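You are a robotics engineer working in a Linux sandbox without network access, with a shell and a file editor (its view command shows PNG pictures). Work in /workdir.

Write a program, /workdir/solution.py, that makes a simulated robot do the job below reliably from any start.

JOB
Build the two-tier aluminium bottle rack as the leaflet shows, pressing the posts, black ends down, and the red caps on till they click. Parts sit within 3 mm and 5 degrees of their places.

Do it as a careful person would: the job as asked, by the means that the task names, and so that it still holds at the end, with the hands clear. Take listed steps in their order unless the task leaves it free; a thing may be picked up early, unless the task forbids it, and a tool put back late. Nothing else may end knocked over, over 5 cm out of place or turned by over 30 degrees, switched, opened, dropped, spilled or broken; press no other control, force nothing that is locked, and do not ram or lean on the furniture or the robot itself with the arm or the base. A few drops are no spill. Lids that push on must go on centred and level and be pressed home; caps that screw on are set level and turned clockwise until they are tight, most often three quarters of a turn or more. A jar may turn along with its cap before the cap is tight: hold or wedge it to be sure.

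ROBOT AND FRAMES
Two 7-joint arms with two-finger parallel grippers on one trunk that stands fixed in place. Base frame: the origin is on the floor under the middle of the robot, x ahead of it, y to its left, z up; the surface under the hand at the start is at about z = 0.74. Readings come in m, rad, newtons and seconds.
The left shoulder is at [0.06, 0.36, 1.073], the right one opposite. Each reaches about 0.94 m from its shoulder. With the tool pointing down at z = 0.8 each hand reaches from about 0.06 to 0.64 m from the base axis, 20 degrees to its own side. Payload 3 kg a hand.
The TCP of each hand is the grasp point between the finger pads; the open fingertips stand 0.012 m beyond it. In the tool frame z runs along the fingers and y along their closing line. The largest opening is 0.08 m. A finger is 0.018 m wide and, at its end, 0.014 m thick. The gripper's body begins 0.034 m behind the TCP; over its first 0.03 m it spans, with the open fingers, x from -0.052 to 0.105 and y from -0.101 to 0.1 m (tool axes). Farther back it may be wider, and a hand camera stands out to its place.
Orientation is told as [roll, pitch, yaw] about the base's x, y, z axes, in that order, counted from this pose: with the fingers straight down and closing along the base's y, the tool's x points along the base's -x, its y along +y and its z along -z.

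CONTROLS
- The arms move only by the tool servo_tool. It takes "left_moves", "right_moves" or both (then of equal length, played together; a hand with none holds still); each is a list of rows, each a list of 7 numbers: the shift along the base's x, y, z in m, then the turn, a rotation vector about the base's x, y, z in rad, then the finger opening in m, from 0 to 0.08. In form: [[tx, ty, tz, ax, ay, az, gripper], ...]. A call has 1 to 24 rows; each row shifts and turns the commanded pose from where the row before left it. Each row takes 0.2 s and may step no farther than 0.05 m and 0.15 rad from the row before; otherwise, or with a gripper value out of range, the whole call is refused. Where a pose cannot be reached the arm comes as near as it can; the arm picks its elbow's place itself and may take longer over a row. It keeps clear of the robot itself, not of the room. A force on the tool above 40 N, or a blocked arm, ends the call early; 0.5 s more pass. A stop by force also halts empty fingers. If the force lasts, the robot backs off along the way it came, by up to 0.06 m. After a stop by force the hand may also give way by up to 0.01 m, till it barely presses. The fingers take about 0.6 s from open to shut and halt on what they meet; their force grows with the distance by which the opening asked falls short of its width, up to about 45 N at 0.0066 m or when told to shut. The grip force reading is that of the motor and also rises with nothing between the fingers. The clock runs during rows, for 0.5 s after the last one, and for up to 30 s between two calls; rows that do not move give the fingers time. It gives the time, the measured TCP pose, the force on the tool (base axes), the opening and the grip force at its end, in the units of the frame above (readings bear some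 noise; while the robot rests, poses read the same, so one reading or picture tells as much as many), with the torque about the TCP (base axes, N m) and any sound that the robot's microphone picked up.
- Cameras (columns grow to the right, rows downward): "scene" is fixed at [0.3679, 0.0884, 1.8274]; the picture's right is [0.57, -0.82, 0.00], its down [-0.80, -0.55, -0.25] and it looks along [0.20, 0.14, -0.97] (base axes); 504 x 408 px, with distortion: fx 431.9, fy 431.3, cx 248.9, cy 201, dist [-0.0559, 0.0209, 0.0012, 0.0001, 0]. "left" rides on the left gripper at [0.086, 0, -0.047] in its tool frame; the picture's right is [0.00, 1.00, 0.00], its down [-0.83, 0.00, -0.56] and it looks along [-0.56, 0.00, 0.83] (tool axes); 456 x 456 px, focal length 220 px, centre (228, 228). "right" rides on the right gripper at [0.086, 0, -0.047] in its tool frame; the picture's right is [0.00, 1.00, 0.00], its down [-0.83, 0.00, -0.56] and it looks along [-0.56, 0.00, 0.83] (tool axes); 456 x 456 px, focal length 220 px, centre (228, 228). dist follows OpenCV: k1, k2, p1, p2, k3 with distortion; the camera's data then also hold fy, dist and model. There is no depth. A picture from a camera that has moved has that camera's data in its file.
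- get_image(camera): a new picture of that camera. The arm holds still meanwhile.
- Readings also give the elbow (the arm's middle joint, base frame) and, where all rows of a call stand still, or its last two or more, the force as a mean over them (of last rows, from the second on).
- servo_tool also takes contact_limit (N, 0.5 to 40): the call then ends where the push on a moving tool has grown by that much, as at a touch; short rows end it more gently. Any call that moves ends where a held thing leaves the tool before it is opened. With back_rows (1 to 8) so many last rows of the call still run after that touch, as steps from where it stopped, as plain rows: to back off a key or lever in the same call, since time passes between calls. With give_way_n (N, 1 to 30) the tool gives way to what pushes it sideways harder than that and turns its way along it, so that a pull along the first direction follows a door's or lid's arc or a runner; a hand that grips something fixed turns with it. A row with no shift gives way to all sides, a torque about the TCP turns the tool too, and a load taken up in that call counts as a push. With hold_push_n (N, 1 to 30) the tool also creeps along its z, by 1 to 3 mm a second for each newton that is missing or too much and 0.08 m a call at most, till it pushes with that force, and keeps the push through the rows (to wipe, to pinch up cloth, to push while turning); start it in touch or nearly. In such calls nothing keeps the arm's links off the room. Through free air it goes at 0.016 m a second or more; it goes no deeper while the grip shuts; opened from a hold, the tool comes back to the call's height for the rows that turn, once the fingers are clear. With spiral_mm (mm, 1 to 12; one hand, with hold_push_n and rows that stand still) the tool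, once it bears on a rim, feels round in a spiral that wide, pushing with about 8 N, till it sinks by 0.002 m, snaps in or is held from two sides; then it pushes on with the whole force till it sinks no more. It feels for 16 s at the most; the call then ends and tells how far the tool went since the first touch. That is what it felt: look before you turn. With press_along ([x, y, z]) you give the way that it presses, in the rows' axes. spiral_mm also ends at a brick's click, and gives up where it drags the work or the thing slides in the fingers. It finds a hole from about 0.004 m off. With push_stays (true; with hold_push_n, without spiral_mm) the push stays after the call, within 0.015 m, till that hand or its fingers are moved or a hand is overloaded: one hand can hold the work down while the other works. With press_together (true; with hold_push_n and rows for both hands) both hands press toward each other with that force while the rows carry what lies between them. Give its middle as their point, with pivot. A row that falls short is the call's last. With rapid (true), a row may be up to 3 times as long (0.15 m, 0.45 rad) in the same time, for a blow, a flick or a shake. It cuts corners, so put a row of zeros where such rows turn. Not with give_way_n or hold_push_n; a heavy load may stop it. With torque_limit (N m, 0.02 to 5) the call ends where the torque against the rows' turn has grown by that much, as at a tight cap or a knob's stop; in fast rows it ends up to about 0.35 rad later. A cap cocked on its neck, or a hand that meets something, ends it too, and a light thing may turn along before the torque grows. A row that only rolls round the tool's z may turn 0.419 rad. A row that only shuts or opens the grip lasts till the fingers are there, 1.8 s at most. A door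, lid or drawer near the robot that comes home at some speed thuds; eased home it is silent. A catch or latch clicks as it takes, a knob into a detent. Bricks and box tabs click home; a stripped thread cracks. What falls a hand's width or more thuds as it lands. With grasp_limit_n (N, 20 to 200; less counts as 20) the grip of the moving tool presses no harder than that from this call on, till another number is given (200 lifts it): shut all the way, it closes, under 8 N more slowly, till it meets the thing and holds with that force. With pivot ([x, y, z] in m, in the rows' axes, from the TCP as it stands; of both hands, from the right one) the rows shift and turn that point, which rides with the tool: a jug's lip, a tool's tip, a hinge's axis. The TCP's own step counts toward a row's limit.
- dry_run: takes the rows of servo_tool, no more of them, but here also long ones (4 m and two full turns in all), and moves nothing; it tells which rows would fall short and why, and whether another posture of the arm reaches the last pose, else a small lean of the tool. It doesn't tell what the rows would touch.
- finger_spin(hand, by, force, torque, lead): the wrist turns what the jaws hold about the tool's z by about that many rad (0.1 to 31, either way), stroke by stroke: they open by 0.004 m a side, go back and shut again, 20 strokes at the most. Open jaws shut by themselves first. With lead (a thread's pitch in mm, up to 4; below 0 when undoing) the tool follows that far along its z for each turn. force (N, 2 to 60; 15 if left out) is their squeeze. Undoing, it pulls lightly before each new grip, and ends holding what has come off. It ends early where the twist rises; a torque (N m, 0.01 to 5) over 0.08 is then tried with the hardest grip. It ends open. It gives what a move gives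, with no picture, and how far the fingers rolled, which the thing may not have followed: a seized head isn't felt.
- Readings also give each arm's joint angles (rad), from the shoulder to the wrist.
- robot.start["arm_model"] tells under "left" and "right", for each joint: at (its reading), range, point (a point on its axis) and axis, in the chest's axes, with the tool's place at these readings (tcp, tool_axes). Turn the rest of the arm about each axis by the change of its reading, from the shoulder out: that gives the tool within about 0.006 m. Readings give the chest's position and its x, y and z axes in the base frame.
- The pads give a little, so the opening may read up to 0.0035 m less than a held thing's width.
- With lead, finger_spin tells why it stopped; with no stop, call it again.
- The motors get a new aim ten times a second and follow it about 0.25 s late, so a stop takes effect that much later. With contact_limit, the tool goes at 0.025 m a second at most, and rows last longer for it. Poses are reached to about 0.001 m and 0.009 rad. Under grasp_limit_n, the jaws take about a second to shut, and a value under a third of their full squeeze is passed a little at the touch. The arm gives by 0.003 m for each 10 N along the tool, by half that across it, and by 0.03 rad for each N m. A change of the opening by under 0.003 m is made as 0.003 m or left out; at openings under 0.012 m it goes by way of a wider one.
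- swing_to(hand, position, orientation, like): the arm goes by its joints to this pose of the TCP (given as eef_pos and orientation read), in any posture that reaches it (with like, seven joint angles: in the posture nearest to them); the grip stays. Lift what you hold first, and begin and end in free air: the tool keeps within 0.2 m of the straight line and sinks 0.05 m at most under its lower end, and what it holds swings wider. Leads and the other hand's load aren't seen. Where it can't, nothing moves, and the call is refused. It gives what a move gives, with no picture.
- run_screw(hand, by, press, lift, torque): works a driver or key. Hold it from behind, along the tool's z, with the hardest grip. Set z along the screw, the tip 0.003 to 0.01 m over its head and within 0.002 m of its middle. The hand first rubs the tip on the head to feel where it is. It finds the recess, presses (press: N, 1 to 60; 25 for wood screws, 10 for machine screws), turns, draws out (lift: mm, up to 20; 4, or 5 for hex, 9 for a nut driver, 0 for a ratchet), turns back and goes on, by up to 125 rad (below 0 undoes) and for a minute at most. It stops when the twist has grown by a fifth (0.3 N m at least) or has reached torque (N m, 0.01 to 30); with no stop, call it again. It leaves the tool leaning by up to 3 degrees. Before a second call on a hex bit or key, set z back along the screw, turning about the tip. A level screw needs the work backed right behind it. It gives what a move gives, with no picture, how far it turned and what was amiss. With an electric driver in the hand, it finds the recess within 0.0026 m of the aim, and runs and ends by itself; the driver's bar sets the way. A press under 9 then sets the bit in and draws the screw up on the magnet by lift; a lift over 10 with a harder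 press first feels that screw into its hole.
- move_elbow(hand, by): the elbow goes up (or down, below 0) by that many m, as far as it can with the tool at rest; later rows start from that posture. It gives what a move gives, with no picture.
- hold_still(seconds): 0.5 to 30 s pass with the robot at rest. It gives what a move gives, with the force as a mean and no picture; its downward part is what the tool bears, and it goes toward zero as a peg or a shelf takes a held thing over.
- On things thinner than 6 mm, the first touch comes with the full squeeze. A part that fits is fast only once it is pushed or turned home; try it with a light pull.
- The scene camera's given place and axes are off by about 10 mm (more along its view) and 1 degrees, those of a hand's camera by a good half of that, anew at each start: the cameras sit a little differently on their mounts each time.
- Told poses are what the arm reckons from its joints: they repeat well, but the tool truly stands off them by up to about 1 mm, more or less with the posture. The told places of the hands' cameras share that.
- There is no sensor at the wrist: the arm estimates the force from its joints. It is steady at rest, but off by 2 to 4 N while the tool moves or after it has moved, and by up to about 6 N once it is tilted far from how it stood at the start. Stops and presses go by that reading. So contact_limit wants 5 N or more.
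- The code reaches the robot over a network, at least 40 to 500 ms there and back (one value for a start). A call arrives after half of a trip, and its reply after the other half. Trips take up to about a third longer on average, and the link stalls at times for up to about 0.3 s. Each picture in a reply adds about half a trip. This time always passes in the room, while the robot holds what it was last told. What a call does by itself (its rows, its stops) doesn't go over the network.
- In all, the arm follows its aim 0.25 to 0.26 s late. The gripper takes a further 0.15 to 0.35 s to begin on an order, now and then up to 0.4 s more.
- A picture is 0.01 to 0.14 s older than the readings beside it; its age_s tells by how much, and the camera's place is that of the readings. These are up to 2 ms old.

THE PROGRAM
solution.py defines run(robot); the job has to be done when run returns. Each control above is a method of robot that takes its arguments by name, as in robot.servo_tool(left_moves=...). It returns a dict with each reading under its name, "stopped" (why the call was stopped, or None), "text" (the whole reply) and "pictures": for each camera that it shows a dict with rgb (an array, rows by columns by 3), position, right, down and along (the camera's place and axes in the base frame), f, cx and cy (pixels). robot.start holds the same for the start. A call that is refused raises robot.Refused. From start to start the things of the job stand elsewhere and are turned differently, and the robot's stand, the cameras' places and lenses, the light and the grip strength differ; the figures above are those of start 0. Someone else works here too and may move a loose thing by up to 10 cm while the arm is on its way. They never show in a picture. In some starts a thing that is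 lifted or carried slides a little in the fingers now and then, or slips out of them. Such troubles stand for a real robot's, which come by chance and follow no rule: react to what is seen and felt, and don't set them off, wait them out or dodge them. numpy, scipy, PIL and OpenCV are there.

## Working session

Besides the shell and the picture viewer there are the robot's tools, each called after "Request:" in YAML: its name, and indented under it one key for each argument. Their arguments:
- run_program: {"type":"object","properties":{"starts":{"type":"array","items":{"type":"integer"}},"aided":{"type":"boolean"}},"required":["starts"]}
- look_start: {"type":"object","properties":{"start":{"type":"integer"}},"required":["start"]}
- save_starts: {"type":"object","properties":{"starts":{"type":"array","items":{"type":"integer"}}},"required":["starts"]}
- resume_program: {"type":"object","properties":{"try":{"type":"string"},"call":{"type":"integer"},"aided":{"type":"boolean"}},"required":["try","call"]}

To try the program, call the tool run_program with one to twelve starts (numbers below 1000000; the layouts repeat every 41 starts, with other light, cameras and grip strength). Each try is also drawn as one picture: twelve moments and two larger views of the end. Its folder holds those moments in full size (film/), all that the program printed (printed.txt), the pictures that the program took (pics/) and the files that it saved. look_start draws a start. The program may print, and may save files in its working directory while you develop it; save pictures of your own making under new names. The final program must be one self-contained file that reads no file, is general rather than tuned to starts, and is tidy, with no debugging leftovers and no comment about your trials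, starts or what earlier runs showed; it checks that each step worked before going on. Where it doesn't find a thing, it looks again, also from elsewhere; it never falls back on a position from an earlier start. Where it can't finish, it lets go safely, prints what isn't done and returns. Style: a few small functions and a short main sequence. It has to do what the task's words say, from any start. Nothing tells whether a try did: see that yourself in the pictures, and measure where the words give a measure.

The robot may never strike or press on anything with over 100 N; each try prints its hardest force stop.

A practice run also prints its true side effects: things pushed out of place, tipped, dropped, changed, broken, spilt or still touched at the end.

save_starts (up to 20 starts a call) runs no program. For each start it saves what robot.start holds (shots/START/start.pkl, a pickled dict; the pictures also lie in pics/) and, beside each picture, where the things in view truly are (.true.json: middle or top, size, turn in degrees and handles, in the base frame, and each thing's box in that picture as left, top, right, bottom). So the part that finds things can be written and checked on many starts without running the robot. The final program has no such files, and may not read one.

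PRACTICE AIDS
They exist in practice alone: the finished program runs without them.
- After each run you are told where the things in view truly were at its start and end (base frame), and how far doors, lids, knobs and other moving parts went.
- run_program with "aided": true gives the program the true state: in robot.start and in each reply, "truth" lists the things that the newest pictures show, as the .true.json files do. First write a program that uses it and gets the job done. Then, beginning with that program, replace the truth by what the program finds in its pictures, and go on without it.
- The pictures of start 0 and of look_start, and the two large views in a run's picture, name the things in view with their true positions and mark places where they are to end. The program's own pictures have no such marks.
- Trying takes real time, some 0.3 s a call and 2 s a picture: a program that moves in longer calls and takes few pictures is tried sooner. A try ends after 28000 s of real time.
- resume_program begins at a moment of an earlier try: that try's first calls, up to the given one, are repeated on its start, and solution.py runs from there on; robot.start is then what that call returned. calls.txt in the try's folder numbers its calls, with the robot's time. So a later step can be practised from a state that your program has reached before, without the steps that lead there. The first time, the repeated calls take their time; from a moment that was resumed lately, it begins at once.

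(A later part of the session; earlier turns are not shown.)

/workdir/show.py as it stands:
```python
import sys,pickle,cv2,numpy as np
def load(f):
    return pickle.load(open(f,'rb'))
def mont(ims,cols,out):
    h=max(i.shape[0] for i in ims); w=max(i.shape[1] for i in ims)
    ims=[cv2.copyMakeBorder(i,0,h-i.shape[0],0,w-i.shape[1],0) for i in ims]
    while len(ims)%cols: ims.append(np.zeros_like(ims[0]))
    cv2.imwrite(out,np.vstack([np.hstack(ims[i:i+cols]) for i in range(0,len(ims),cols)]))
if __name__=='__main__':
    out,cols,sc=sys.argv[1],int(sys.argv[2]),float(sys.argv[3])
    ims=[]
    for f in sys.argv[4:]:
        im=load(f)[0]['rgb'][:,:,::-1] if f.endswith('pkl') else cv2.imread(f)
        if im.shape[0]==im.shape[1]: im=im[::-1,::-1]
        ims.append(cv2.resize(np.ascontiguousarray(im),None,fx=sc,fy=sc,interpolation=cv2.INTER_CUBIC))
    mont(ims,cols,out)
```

Request:
run_program:
  starts: [8,11,13,20,24,26,29,31,33,35]
  aided: true

```text
start 8: the program ran to its end; ended at 12 s after 11 calls; force stops 0; side effects: none; picture: runs/007_start8/film.png
truly, at the start (base frame, m): rack base frame middle [0.691, 0.294, 0.765], turned 140.0 degrees; rack shelf middle [0.556, 0.611, 0.768], turned 120.0 degrees; rack shelf middle [0.828, 0.637, 0.77], turned 162.0 degrees; corner joint middle [0.72, 0.068, 0.775], turned -91.0 degrees; corner joint middle [0.719, 0.006, 0.775], turned -91.0 degrees; corner joint middle [0.718, -0.056, 0.775], turned -91.0 degrees; corner joint middle [0.717, -0.118, 0.775], turned -91.0 degrees; long rail middle [0.619, 0.0, 0.754], turned -91.0 degrees; short rail middle [0.667, 0.059, 0.754], turned -91.0 degrees; long rail middle [0.572, 0.001, 0.754], turned -91.0 degrees; short rail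 middle [0.665, -0.061, 0.754], turned -91.0 degrees; back guard rail middle [0.766, -0.024, 0.763], turned -91.0 degrees; long post middle [0.82, 0.087, 0.794], turned -91.0 degrees; long post middle [0.819, 0.042, 0.794], turned -91.0 degrees; long post middle [0.818, -0.003, 0.794], turned -91.0 degrees; long post middle [0.817, -0.048, 0.794], turned -91.0 degrees
truly, at the end (base frame, m): rack base frame middle [0.691, 0.294, 0.765], turned 140.0 degrees; rack shelf middle [0.556, 0.611, 0.768], turned 120.0 degrees; rack shelf middle [0.828, 0.637, 0.77], turned 162.0 degrees; corner joint middle [0.72, 0.068, 0.775], turned -91.0 degrees; corner joint middle [0.719, 0.006, 0.775], turned -91.0 degrees; corner joint middle [0.718, -0.056, 0.775], turned -91.0 degrees; corner joint middle [0.717, -0.118, 0.775], turned -91.0 degrees; long rail middle [0.619, 0.0, 0.754], turned -91.0 degrees; short rail middle [0.667, 0.059, 0.754], turned -91.0 degrees; long rail middle [0.572, 0.001, 0.754], turned -91.0 degrees; short rail middle [0.665, -0.061, 0.754], turned -91.0 degrees; back guard rail middle [0.766, -0.024, 0.763], turned -91.0 degrees; long post middle [0.82, 0.087, 0.794], turned -91.0 degrees; long post middle [0.819, 0.042, 0.794], turned -91.0 degrees; long post middle [0.818, -0.003, 0.794], turned -91.0 degrees; long post middle [0.817, -0.048, 0.794], turned -91.0 degrees

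start 11: the program ran to its end; ended at 12 s after 11 calls; force stops 0; side effects: none; picture: runs/007_start11/film.png
truly, at the start (base frame, m): rack base frame middle [0.653, 0.176, 0.765], turned 142.0 degrees; rack shelf middle [0.515, 0.494, 0.77], turned 51.0 degrees; rack shelf middle [0.796, 0.463, 0.768], turned 11.0 degrees; corner joint middle [0.67, -0.049, 0.775], turned -94.0 degrees; corner joint middle [0.666, -0.111, 0.775], turned -94.0 degrees; corner joint middle [0.661, -0.173, 0.775], turned -94.0 degrees; corner joint middle [0.656, -0.235, 0.775], turned -94.0 degrees; long rail middle [0.565, -0.111, 0.754], turned -94.0 degrees; short rail middle [0.617, -0.055, 0.754], turned -94.0 degrees; long rail middle [0.518, -0.108, 0.754], turned -94.0 degrees; short rail middle [0.608, -0.175, 0.754], turned -94.0 degrees; back guard rail middle [0.71, -0.144, 0.763], turned -94.0 degrees; long post middle [0.77, -0.036, 0.794], turned -94.0 degrees; long post middle [0.767, -0.081, 0.794], turned -94.0 degrees; long post middle [0.764, -0.126, 0.794], turned -94.0 degrees; long post middle [0.76, -0.171, 0.794], turned -94.0 degrees
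truly, at the end (base frame, m): rack base frame middle [0.653, 0.176, 0.765], turned 142.0 degrees; rack shelf middle [0.515, 0.494, 0.77], turned 51.0 degrees; rack shelf middle [0.796, 0.463, 0.768], turned 11.0 degrees; corner joint middle [0.67, -0.049, 0.775], turned -94.0 degrees; corner joint middle [0.666, -0.111, 0.775], turned -94.0 degrees; corner joint middle [0.661, -0.173, 0.775], turned -94.0 degrees; corner joint middle [0.656, -0.235, 0.775], turned -94.0 degrees; long rail middle [0.565, -0.111, 0.754], turned -94.0 degrees; short rail middle [0.617, -0.055, 0.754], turned -94.0 degrees; long rail middle [0.518, -0.108, 0.754], turned -94.0 degrees; short rail middle [0.608, -0.175, 0.754], turned -94.0 degrees; back guard rail middle [0.71, -0.144, 0.763], turned -94.0 degrees; long post middle [0.77, -0.036, 0.794], turned -94.0 degrees; long post middle [0.767, -0.081, 0.794], turned -94.0 degrees; long post middle [0.764, -0.126, 0.794], turned -94.0 degrees; long post middle [0.76, -0.171, 0.794], turned -94.0 degrees

start 13: the program ran to its end; ended at 15 s after 11 calls; force stops 0; side effects: none; picture: runs/007_start13/film.png
truly, at the start (base frame, m): rack base frame middle [0.661, 0.286, 0.765], turned -125.0 degrees; rack shelf middle [0.509, 0.646, 0.767], turned -11.0 degrees; rack shelf middle [0.728, 0.613, 0.773], turned -97.0 degrees; corner joint middle [0.657, 0.073, 0.775], turned -85.0 degrees; corner joint middle [0.663, 0.011, 0.775], turned -85.0 degrees; corner joint middle [0.668, -0.051, 0.775], turned -85.0 degrees; corner joint middle [0.674, -0.113, 0.775], turned -85.0 degrees; long rail middle [0.564, -0.006, 0.754], turned -85.0 degrees; short rail middle [0.605, 0.058, 0.754], turned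 -85.0 degrees; long rail middle [0.517, -0.011, 0.754], turned -85.0 degrees; short rail middle [0.616, -0.062, 0.754], turned -85.0 degrees; back guard rail middle [0.712, -0.015, 0.763], turned -85.0 degrees; long post middle [0.754, 0.102, 0.794], turned -85.0 degrees; long post middle [0.758, 0.057, 0.794], turned -85.0 degrees; long post middle [0.762, 0.013, 0.794], turned -85.0 degrees; long post middle [0.766, -0.032, 0.794], turned -85.0 degrees
truly, at the end (base frame, m): rack base frame middle [0.661, 0.286, 0.765], turned -125.0 degrees; rack shelf middle [0.509, 0.646, 0.767], turned -11.0 degrees; rack shelf middle [0.728, 0.613, 0.773], turned -97.0 degrees; corner joint middle [0.657, 0.073, 0.775], turned -85.0 degrees; corner joint middle [0.663, 0.011, 0.775], turned -85.0 degrees; corner joint middle [0.668, -0.051, 0.775], turned -85.0 degrees; corner joint middle [0.674, -0.113, 0.775], turned -85.0 degrees; long rail middle [0.564, -0.006, 0.754], turned -85.0 degrees; short rail middle [0.605, 0.058, 0.754], turned -85.0 degrees; long rail middle [0.517, -0.011, 0.754], turned -85.0 degrees; short rail middle [0.616, -0.062, 0.754], turned -85.0 degrees; back guard rail middle [0.712, -0.015, 0.763], turned -85.0 degrees; long post middle [0.754, 0.102, 0.794], turned -85.0 degrees; long post middle [0.758, 0.057, 0.794], turned -85.0 degrees; long post middle [0.762, 0.013, 0.794], turned -85.0 degrees; long post middle [0.766, -0.032, 0.794], turned -85.0 degrees

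start 20: the program ran to its end; ended at 15 s after 11 calls; force stops 0; side effects: none; picture: runs/007_start20/film.png
truly, at the start (base frame, m): rack base frame middle [0.699, 0.139, 0.765], turned 18.0 degrees; rack shelf middle [0.548, 0.444, 0.769], turned -23.0 degrees; rack shelf middle [0.796, 0.413, 0.773], turned 85.0 degrees; corner joint middle [0.715, -0.024, 0.775], turned -89.0 degrees; corner joint middle [0.717, -0.086, 0.775], turned -89.0 degrees; corner joint middle [0.718, -0.147, 0.775], turned -89.0 degrees; corner joint middle [0.719, -0.209, 0.775], turned -89.0 degrees; long rail middle [0.617, -0.095, 0.754], turned -89.0 degrees; short rail middle [0.663, -0.034, 0.754], turned -89.0 degrees; long rail middle [0.57, -0.096, 0.754], turned -89.0 degrees; short rail middle [0.665, -0.154, 0.754], turned -89.0 degrees; back guard rail middle [0.764, -0.115, 0.763], turned -89.0 degrees; long post middle [0.814, -0.001, 0.794], turned -89.0 degrees; long post middle [0.815, -0.046, 0.794], turned -89.0 degrees; long post middle [0.816, -0.091, 0.794], turned -89.0 degrees; long post middle [0.816, -0.136, 0.794], turned -89.0 degrees
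truly, at the end (base frame, m): rack base frame middle [0.699, 0.139, 0.765], turned 18.0 degrees; rack shelf middle [0.548, 0.444, 0.769], turned -23.0 degrees; rack shelf middle [0.796, 0.413, 0.773], turned 85.0 degrees; corner joint middle [0.715, -0.024, 0.775], turned -89.0 degrees; corner joint middle [0.717, -0.086, 0.775], turned -89.0 degrees; corner joint middle [0.718, -0.147, 0.775], turned -89.0 degrees; corner joint middle [0.719, -0.209, 0.775], turned -89.0 degrees; long rail middle [0.617, -0.095, 0.754], turned -89.0 degrees; short rail middle [0.663, -0.034, 0.754], turned -89.0 degrees; long rail middle [0.57, -0.096, 0.754], turned -89.0 degrees; short rail middle [0.665, -0.154, 0.754], turned -89.0 degrees; back guard rail middle [0.764, -0.115, 0.763], turned -89.0 degrees; long post middle [0.814, -0.001, 0.794], turned -89.0 degrees; long post middle [0.815, -0.046, 0.794], turned -89.0 degrees; long post middle [0.816, -0.091, 0.794], turned -89.0 degrees; long post middle [0.816, -0.136, 0.794], turned -89.0 degrees

start 24: the program ran to its end; ended at 12 s after 11 calls; force stops 0; side effects: none; picture: runs/007_start24/film.png
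truly, at the start (base frame, m): rack base frame middle [0.676, 0.233, 0.765], turned -172.0 degrees; rack shelf middle [0.484, 0.547, 0.767], turned -70.0 degrees; rack shelf middle [0.806, 0.542, 0.767], turned 177.0 degrees; corner joint middle [0.657, 0.029, 0.775], turned -90.0 degrees; corner joint middle [0.656, -0.033, 0.775], turned -90.0 degrees; corner joint middle [0.656, -0.095, 0.775], turned -90.0 degrees; corner joint middle [0.656, -0.157, 0.775], turned -90.0 degrees; long rail middle [0.556, -0.04, 0.754], turned -90.0 degrees; short rail middle [0.604, 0.02, 0.754], turned -90.0 degrees; long rail middle [0.509, -0.04, 0.754], turned -90.0 degrees; short rail middle [0.603, -0.1, 0.754], turned -90.0 degrees; back guard rail middle [0.703, -0.063, 0.763], turned -90.0 degrees; long post middle [0.756, 0.049, 0.794], turned -90.0 degrees; long post middle [0.756, 0.004, 0.794], turned -90.0 degrees; long post middle [0.755, -0.041, 0.794], turned -90.0 degrees; long post middle [0.755, -0.086, 0.794], turned -90.0 degrees
truly, at the end (base frame, m): rack base frame middle [0.676, 0.233, 0.765], turned -172.0 degrees; rack shelf middle [0.484, 0.547, 0.767], turned -70.0 degrees; rack shelf middle [0.806, 0.542, 0.767], turned 177.0 degrees; corner joint middle [0.657, 0.029, 0.775], turned -90.0 degrees; corner joint middle [0.656, -0.033, 0.775], turned -90.0 degrees; corner joint middle [0.656, -0.095, 0.775], turned -90.0 degrees; corner joint middle [0.656, -0.157, 0.775], turned -90.0 degrees; long rail middle [0.556, -0.04, 0.754], turned -90.0 degrees; short rail middle [0.604, 0.02, 0.754], turned -90.0 degrees; long rail middle [0.509, -0.04, 0.754], turned -90.0 degrees; short rail middle [0.603, -0.1, 0.754], turned -90.0 degrees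; back guard rail middle [0.703, -0.063, 0.763], turned -90.0 degrees; long post middle [0.756, 0.049, 0.794], turned -90.0 degrees; long post middle [0.756, 0.004, 0.794], turned -90.0 degrees; long post middle [0.755, -0.041, 0.794], turned -90.0 degrees; long post middle [0.755, -0.086, 0.794], turned -90.0 degrees

start 26: the program ran to its end; ended at 14 s after 11 calls; force stops 0; side effects: none; picture: runs/007_start26/film.png
truly, at the start (base frame, m): rack base frame middle [0.68, 0.167, 0.765], turned 68.0 degrees; rack shelf middle [0.537, 0.435, 0.767], turned 1.0 degrees; rack shelf middle [0.858, 0.523, 0.768], turned -74.0 degrees; corner joint middle [0.723, -0.067, 0.775], turned -90.0 degrees; corner joint middle [0.723, -0.129, 0.775], turned -90.0 degrees; corner joint middle [0.723, -0.191, 0.775], turned -90.0 degrees; corner joint middle [0.723, -0.253, 0.775], turned -90.0 degrees; long rail middle [0.623, -0.137, 0.754], turned -90.0 degrees; short rail middle [0.67, -0.077, 0.754], turned -90.0 degrees; long rail middle [0.576, -0.137, 0.754], turned -90.0 degrees; short rail middle [0.67, -0.197, 0.754], turned -90.0 degrees; back guard rail middle [0.77, -0.159, 0.763], turned -90.0 degrees; long post middle [0.822, -0.047, 0.794], turned -90.0 degrees; long post middle [0.822, -0.092, 0.794], turned -90.0 degrees; long post middle [0.822, -0.137, 0.794], turned -90.0 degrees; long post middle [0.822, -0.182, 0.794], turned -90.0 degrees
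truly, at the end (base frame, m): rack base frame middle [0.68, 0.167, 0.765], turned 68.0 degrees; rack shelf middle [0.537, 0.435, 0.767], turned 1.0 degrees; rack shelf middle [0.858, 0.523, 0.768], turned -74.0 degrees; corner joint middle [0.723, -0.067, 0.775], turned -90.0 degrees; corner joint middle [0.723, -0.129, 0.775], turned -90.0 degrees; corner joint middle [0.723, -0.191, 0.775], turned -90.0 degrees; corner joint middle [0.723, -0.253, 0.775], turned -90.0 degrees; long rail middle [0.623, -0.137, 0.754], turned -90.0 degrees; short rail middle [0.67, -0.077, 0.754], turned -90.0 degrees; long rail middle [0.576, -0.137, 0.754], turned -90.0 degrees; short rail middle [0.67, -0.197, 0.754], turned -90.0 degrees; back guard rail middle [0.77, -0.159, 0.763], turned -90.0 degrees; long post middle [0.822, -0.047, 0.794], turned -90.0 degrees; long post middle [0.822, -0.092, 0.794], turned -90.0 degrees; long post middle [0.822, -0.137, 0.794], turned -90.0 degrees; long post middle [0.822, -0.182, 0.794], turned -90.0 degrees

start 29: the program ran to its end; ended at 14 s after 11 calls; force stops 0; side effects: none; picture: runs/007_start29/film.png
truly, at the start (base frame, m): rack base frame middle [0.635, 0.328, 0.765], turned -105.0 degrees; rack shelf middle [0.549, 0.612, 0.767], turned -99.0 degrees; rack shelf middle [0.78, 0.683, 0.773], turned -96.0 degrees; corner joint middle [0.713, 0.128, 0.775], turned -89.0 degrees; corner joint middle [0.714, 0.066, 0.775], turned -89.0 degrees; corner joint middle [0.715, 0.004, 0.775], turned -89.0 degrees; corner joint middle [0.717, -0.058, 0.775], turned -89.0 degrees; long rail middle [0.614, 0.056, 0.754], turned -89.0 degrees; short rail middle [0.66, 0.117, 0.754], turned -89.0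 degrees; long rail middle [0.567, 0.055, 0.754], turned -89.0 degrees; short rail middle [0.662, -0.003, 0.754], turned -89.0 degrees; back guard rail middle [0.762, 0.037, 0.763], turned -89.0 degrees; long post middle [0.811, 0.151, 0.794], turned -89.0 degrees; long post middle [0.812, 0.106, 0.794], turned -89.0 degrees; long post middle [0.813, 0.061, 0.794], turned -89.0 degrees; long post middle [0.814, 0.016, 0.794], turned -89.0 degrees
truly, at the end (base frame, m): rack base frame middle [0.635, 0.328, 0.765], turned -105.0 degrees; rack shelf middle [0.549, 0.612, 0.767], turned -99.0 degrees; rack shelf middle [0.78, 0.683, 0.773], turned -96.0 degrees; corner joint middle [0.713, 0.128, 0.775], turned -89.0 degrees; corner joint middle [0.714, 0.066, 0.775], turned -89.0 degrees; corner joint middle [0.715, 0.004, 0.775], turned -89.0 degrees; corner joint middle [0.717, -0.058, 0.775], turned -89.0 degrees; long rail middle [0.614, 0.056, 0.754], turned -89.0 degrees; short rail middle [0.66, 0.117, 0.754], turned -89.0 degrees; long rail middle [0.567, 0.055, 0.754], turned -89.0 degrees; short rail middle [0.662, -0.003, 0.754], turned -89.0 degrees; back guard rail middle [0.762, 0.037, 0.763], turned -89.0 degrees; long post middle [0.811, 0.151, 0.794], turned -89.0 degrees; long post middle [0.812, 0.106, 0.794], turned -89.0 degrees; long post middle [0.813, 0.061, 0.794], turned -89.0 degrees; long post middle [0.814, 0.016, 0.794], turned -89.0 degrees

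start 31: the program ran to its end; ended at 15 s after 11 calls; force stops 0; side effects: none; picture: runs/007_start31/film.png
truly, at the start (base frame, m): rack base frame middle [0.633, 0.301, 0.765], turned -88.0 degrees; rack shelf middle [0.561, 0.614, 0.769], turned 176.0 degrees; rack shelf middle [0.856, 0.634, 0.77], turned -161.0 degrees; corner joint middle [0.71, 0.033, 0.775], turned -88.0 degrees; corner joint middle [0.713, -0.029, 0.775], turned -88.0 degrees; corner joint middle [0.716, -0.091, 0.775], turned -88.0 degrees; corner joint middle [0.718, -0.153, 0.775], turned -88.0 degrees; long rail middle [0.613, -0.042, 0.754], turned -88.0 degrees; short rail middle [0.658, 0.02, 0.754], turned -88.0 degrees; long rail middle [0.566, -0.044, 0.754], turned -88.0 degrees; short rail middle [0.663, -0.1, 0.754], turned -88.0 degrees; back guard rail middle [0.761, -0.057, 0.763], turned -88.0 degrees; long post middle [0.808, 0.057, 0.794], turned -88.0 degrees; long post middle [0.81, 0.012, 0.794], turned -88.0 degrees; long post middle [0.812, -0.033, 0.794], turned -88.0 degrees; long post middle [0.814, -0.078, 0.794], turned -88.0 degrees
truly, at the end (base frame, m): rack base frame middle [0.633, 0.301, 0.765], turned -88.0 degrees; rack shelf middle [0.561, 0.614, 0.769], turned 176.0 degrees; rack shelf middle [0.856, 0.634, 0.77], turned -161.0 degrees; corner joint middle [0.71, 0.033, 0.775], turned -88.0 degrees; corner joint middle [0.713, -0.029, 0.775], turned -88.0 degrees; corner joint middle [0.716, -0.091, 0.775], turned -88.0 degrees; corner joint middle [0.718, -0.153, 0.775], turned -88.0 degrees; long rail middle [0.613, -0.042, 0.754], turned -88.0 degrees; short rail middle [0.658, 0.02, 0.754], turned -88.0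 degrees; long rail middle [0.566, -0.044, 0.754], turned -88.0 degrees; short rail middle [0.663, -0.1, 0.754], turned -88.0 degrees; back guard rail middle [0.761, -0.057, 0.763], turned -88.0 degrees; long post middle [0.808, 0.057, 0.794], turned -88.0 degrees; long post middle [0.81, 0.012, 0.794], turned -88.0 degrees; long post middle [0.812, -0.033, 0.794], turned -88.0 degrees; long post middle [0.814, -0.078, 0.794], turned -88.0 degrees

start 33: the program ran to its end; ended at 14 s after 11 calls; force stops 0; side effects: none; picture: runs/007_start33/film.png
truly, at the start (base frame, m): rack base frame middle [0.678, 0.18, 0.765], turned -160.0 degrees; rack shelf middle [0.519, 0.505, 0.77], turned 86.0 degrees; rack shelf middle [0.742, 0.561, 0.772], turned 143.0 degrees; corner joint middle [0.67, -0.034, 0.775], turned -90.0 degrees; corner joint middle [0.67, -0.096, 0.775], turned -90.0 degrees; corner joint middle [0.67, -0.158, 0.775], turned -90.0 degrees; corner joint middle [0.67, -0.22, 0.775], turned -90.0 degrees; long rail middle [0.57, -0.104, 0.754], turned -90.0 degrees; short rail middle [0.617, -0.044, 0.754], turned -90.0 degrees; long rail middle [0.523, -0.104, 0.754], turned -90.0 degrees; short rail middle [0.617, -0.164, 0.754], turned -90.0 degrees; back guard rail middle [0.717, -0.126, 0.763], turned -90.0 degrees; long post middle [0.769, -0.014, 0.794], turned -90.0 degrees; long post middle [0.769, -0.059, 0.794], turned -90.0 degrees; long post middle [0.769, -0.104, 0.794], turned -90.0 degrees; long post middle [0.769, -0.149, 0.794], turned -90.0 degrees
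truly, at the end (base frame, m): rack base frame middle [0.678, 0.18, 0.765], turned -160.0 degrees; rack shelf middle [0.519, 0.505, 0.77], turned 86.0 degrees; rack shelf middle [0.742, 0.561, 0.772], turned 143.0 degrees; corner joint middle [0.67, -0.034, 0.775], turned -90.0 degrees; corner joint middle [0.67, -0.096, 0.775], turned -90.0 degrees; corner joint middle [0.67, -0.158, 0.775], turned -90.0 degrees; corner joint middle [0.67, -0.22, 0.775], turned -90.0 degrees; long rail middle [0.57, -0.104, 0.754], turned -90.0 degrees; short rail middle [0.617, -0.044, 0.754], turned -90.0 degrees; long rail middle [0.523, -0.104, 0.754], turned -90.0 degrees; short rail middle [0.617, -0.164, 0.754], turned -90.0 degrees; back guard rail middle [0.717, -0.126, 0.763], turned -90.0 degrees; long post middle [0.769, -0.014, 0.794], turned -90.0 degrees; long post middle [0.769, -0.059, 0.794], turned -90.0 degrees; long post middle [0.769, -0.104, 0.794], turned -90.0 degrees; long post middle [0.769, -0.149, 0.794], turned -90.0 degrees

start 35: the program ran to its end; ended at 17 s after 11 calls; force stops 0; side effects: none; picture: runs/007_start35/film.png
truly, at the start (base frame, m): rack base frame middle [0.652, 0.129, 0.765], turned -94.0 degrees; rack shelf middle [0.569, 0.459, 0.77], turned 61.0 degrees; rack shelf middle [0.854, 0.507, 0.77], turned -131.0 degrees; corner joint middle [0.722, -0.074, 0.775], turned -92.0 degrees; corner joint middle [0.72, -0.136, 0.775], turned -92.0 degrees; corner joint middle [0.718, -0.198, 0.775], turned -92.0 degrees; corner joint middle [0.716, -0.26, 0.775], turned -92.0 degrees; long rail middle [0.62, -0.141, 0.754], turned -92.0 degrees; short rail middle [0.668, -0.082, 0.754], turned -92.0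 degrees; long rail middle [0.573, -0.14, 0.754], turned -92.0 degrees; short rail middle [0.665, -0.202, 0.754], turned -92.0 degrees; back guard rail middle [0.766, -0.167, 0.763], turned -92.0 degrees; long post middle [0.821, -0.056, 0.794], turned -92.0 degrees; long post middle [0.82, -0.101, 0.794], turned -92.0 degrees; long post middle [0.818, -0.146, 0.794], turned -92.0 degrees; long post middle [0.817, -0.191, 0.794], turned -92.0 degrees
truly, at the end (base frame, m): rack base frame middle [0.652, 0.129, 0.765], turned -94.0 degrees; rack shelf middle [0.569, 0.459, 0.77], turned 61.0 degrees; rack shelf middle [0.854, 0.507, 0.77], turned -131.0 degrees; corner joint middle [0.722, -0.074, 0.775], turned -92.0 degrees; corner joint middle [0.72, -0.136, 0.775], turned -92.0 degrees; corner joint middle [0.718, -0.198, 0.775], turned -92.0 degrees; corner joint middle [0.716, -0.26, 0.775], turned -92.0 degrees; long rail middle [0.62, -0.141, 0.754], turned -92.0 degrees; short rail middle [0.668, -0.082, 0.754], turned -92.0 degrees; long rail middle [0.573, -0.14, 0.754], turned -92.0 degrees; short rail middle [0.665, -0.202, 0.754], turned -92.0 degrees; back guard rail middle [0.766, -0.167, 0.763], turned -92.0 degrees; long post middle [0.821, -0.056, 0.794], turned -92.0 degrees; long post middle [0.82, -0.101, 0.794], turned -92.0 degrees; long post middle [0.818, -0.146, 0.794], turned -92.0 degrees; long post middle [0.817, -0.191, 0.794], turned -92.0 degrees
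```

```bash
cd /workdir
python3 show.py v/m.png 4 0.85 runs/007_start{31,13,20}/{b,s0,s1,t}.pkl
```

```text
(no output)
```

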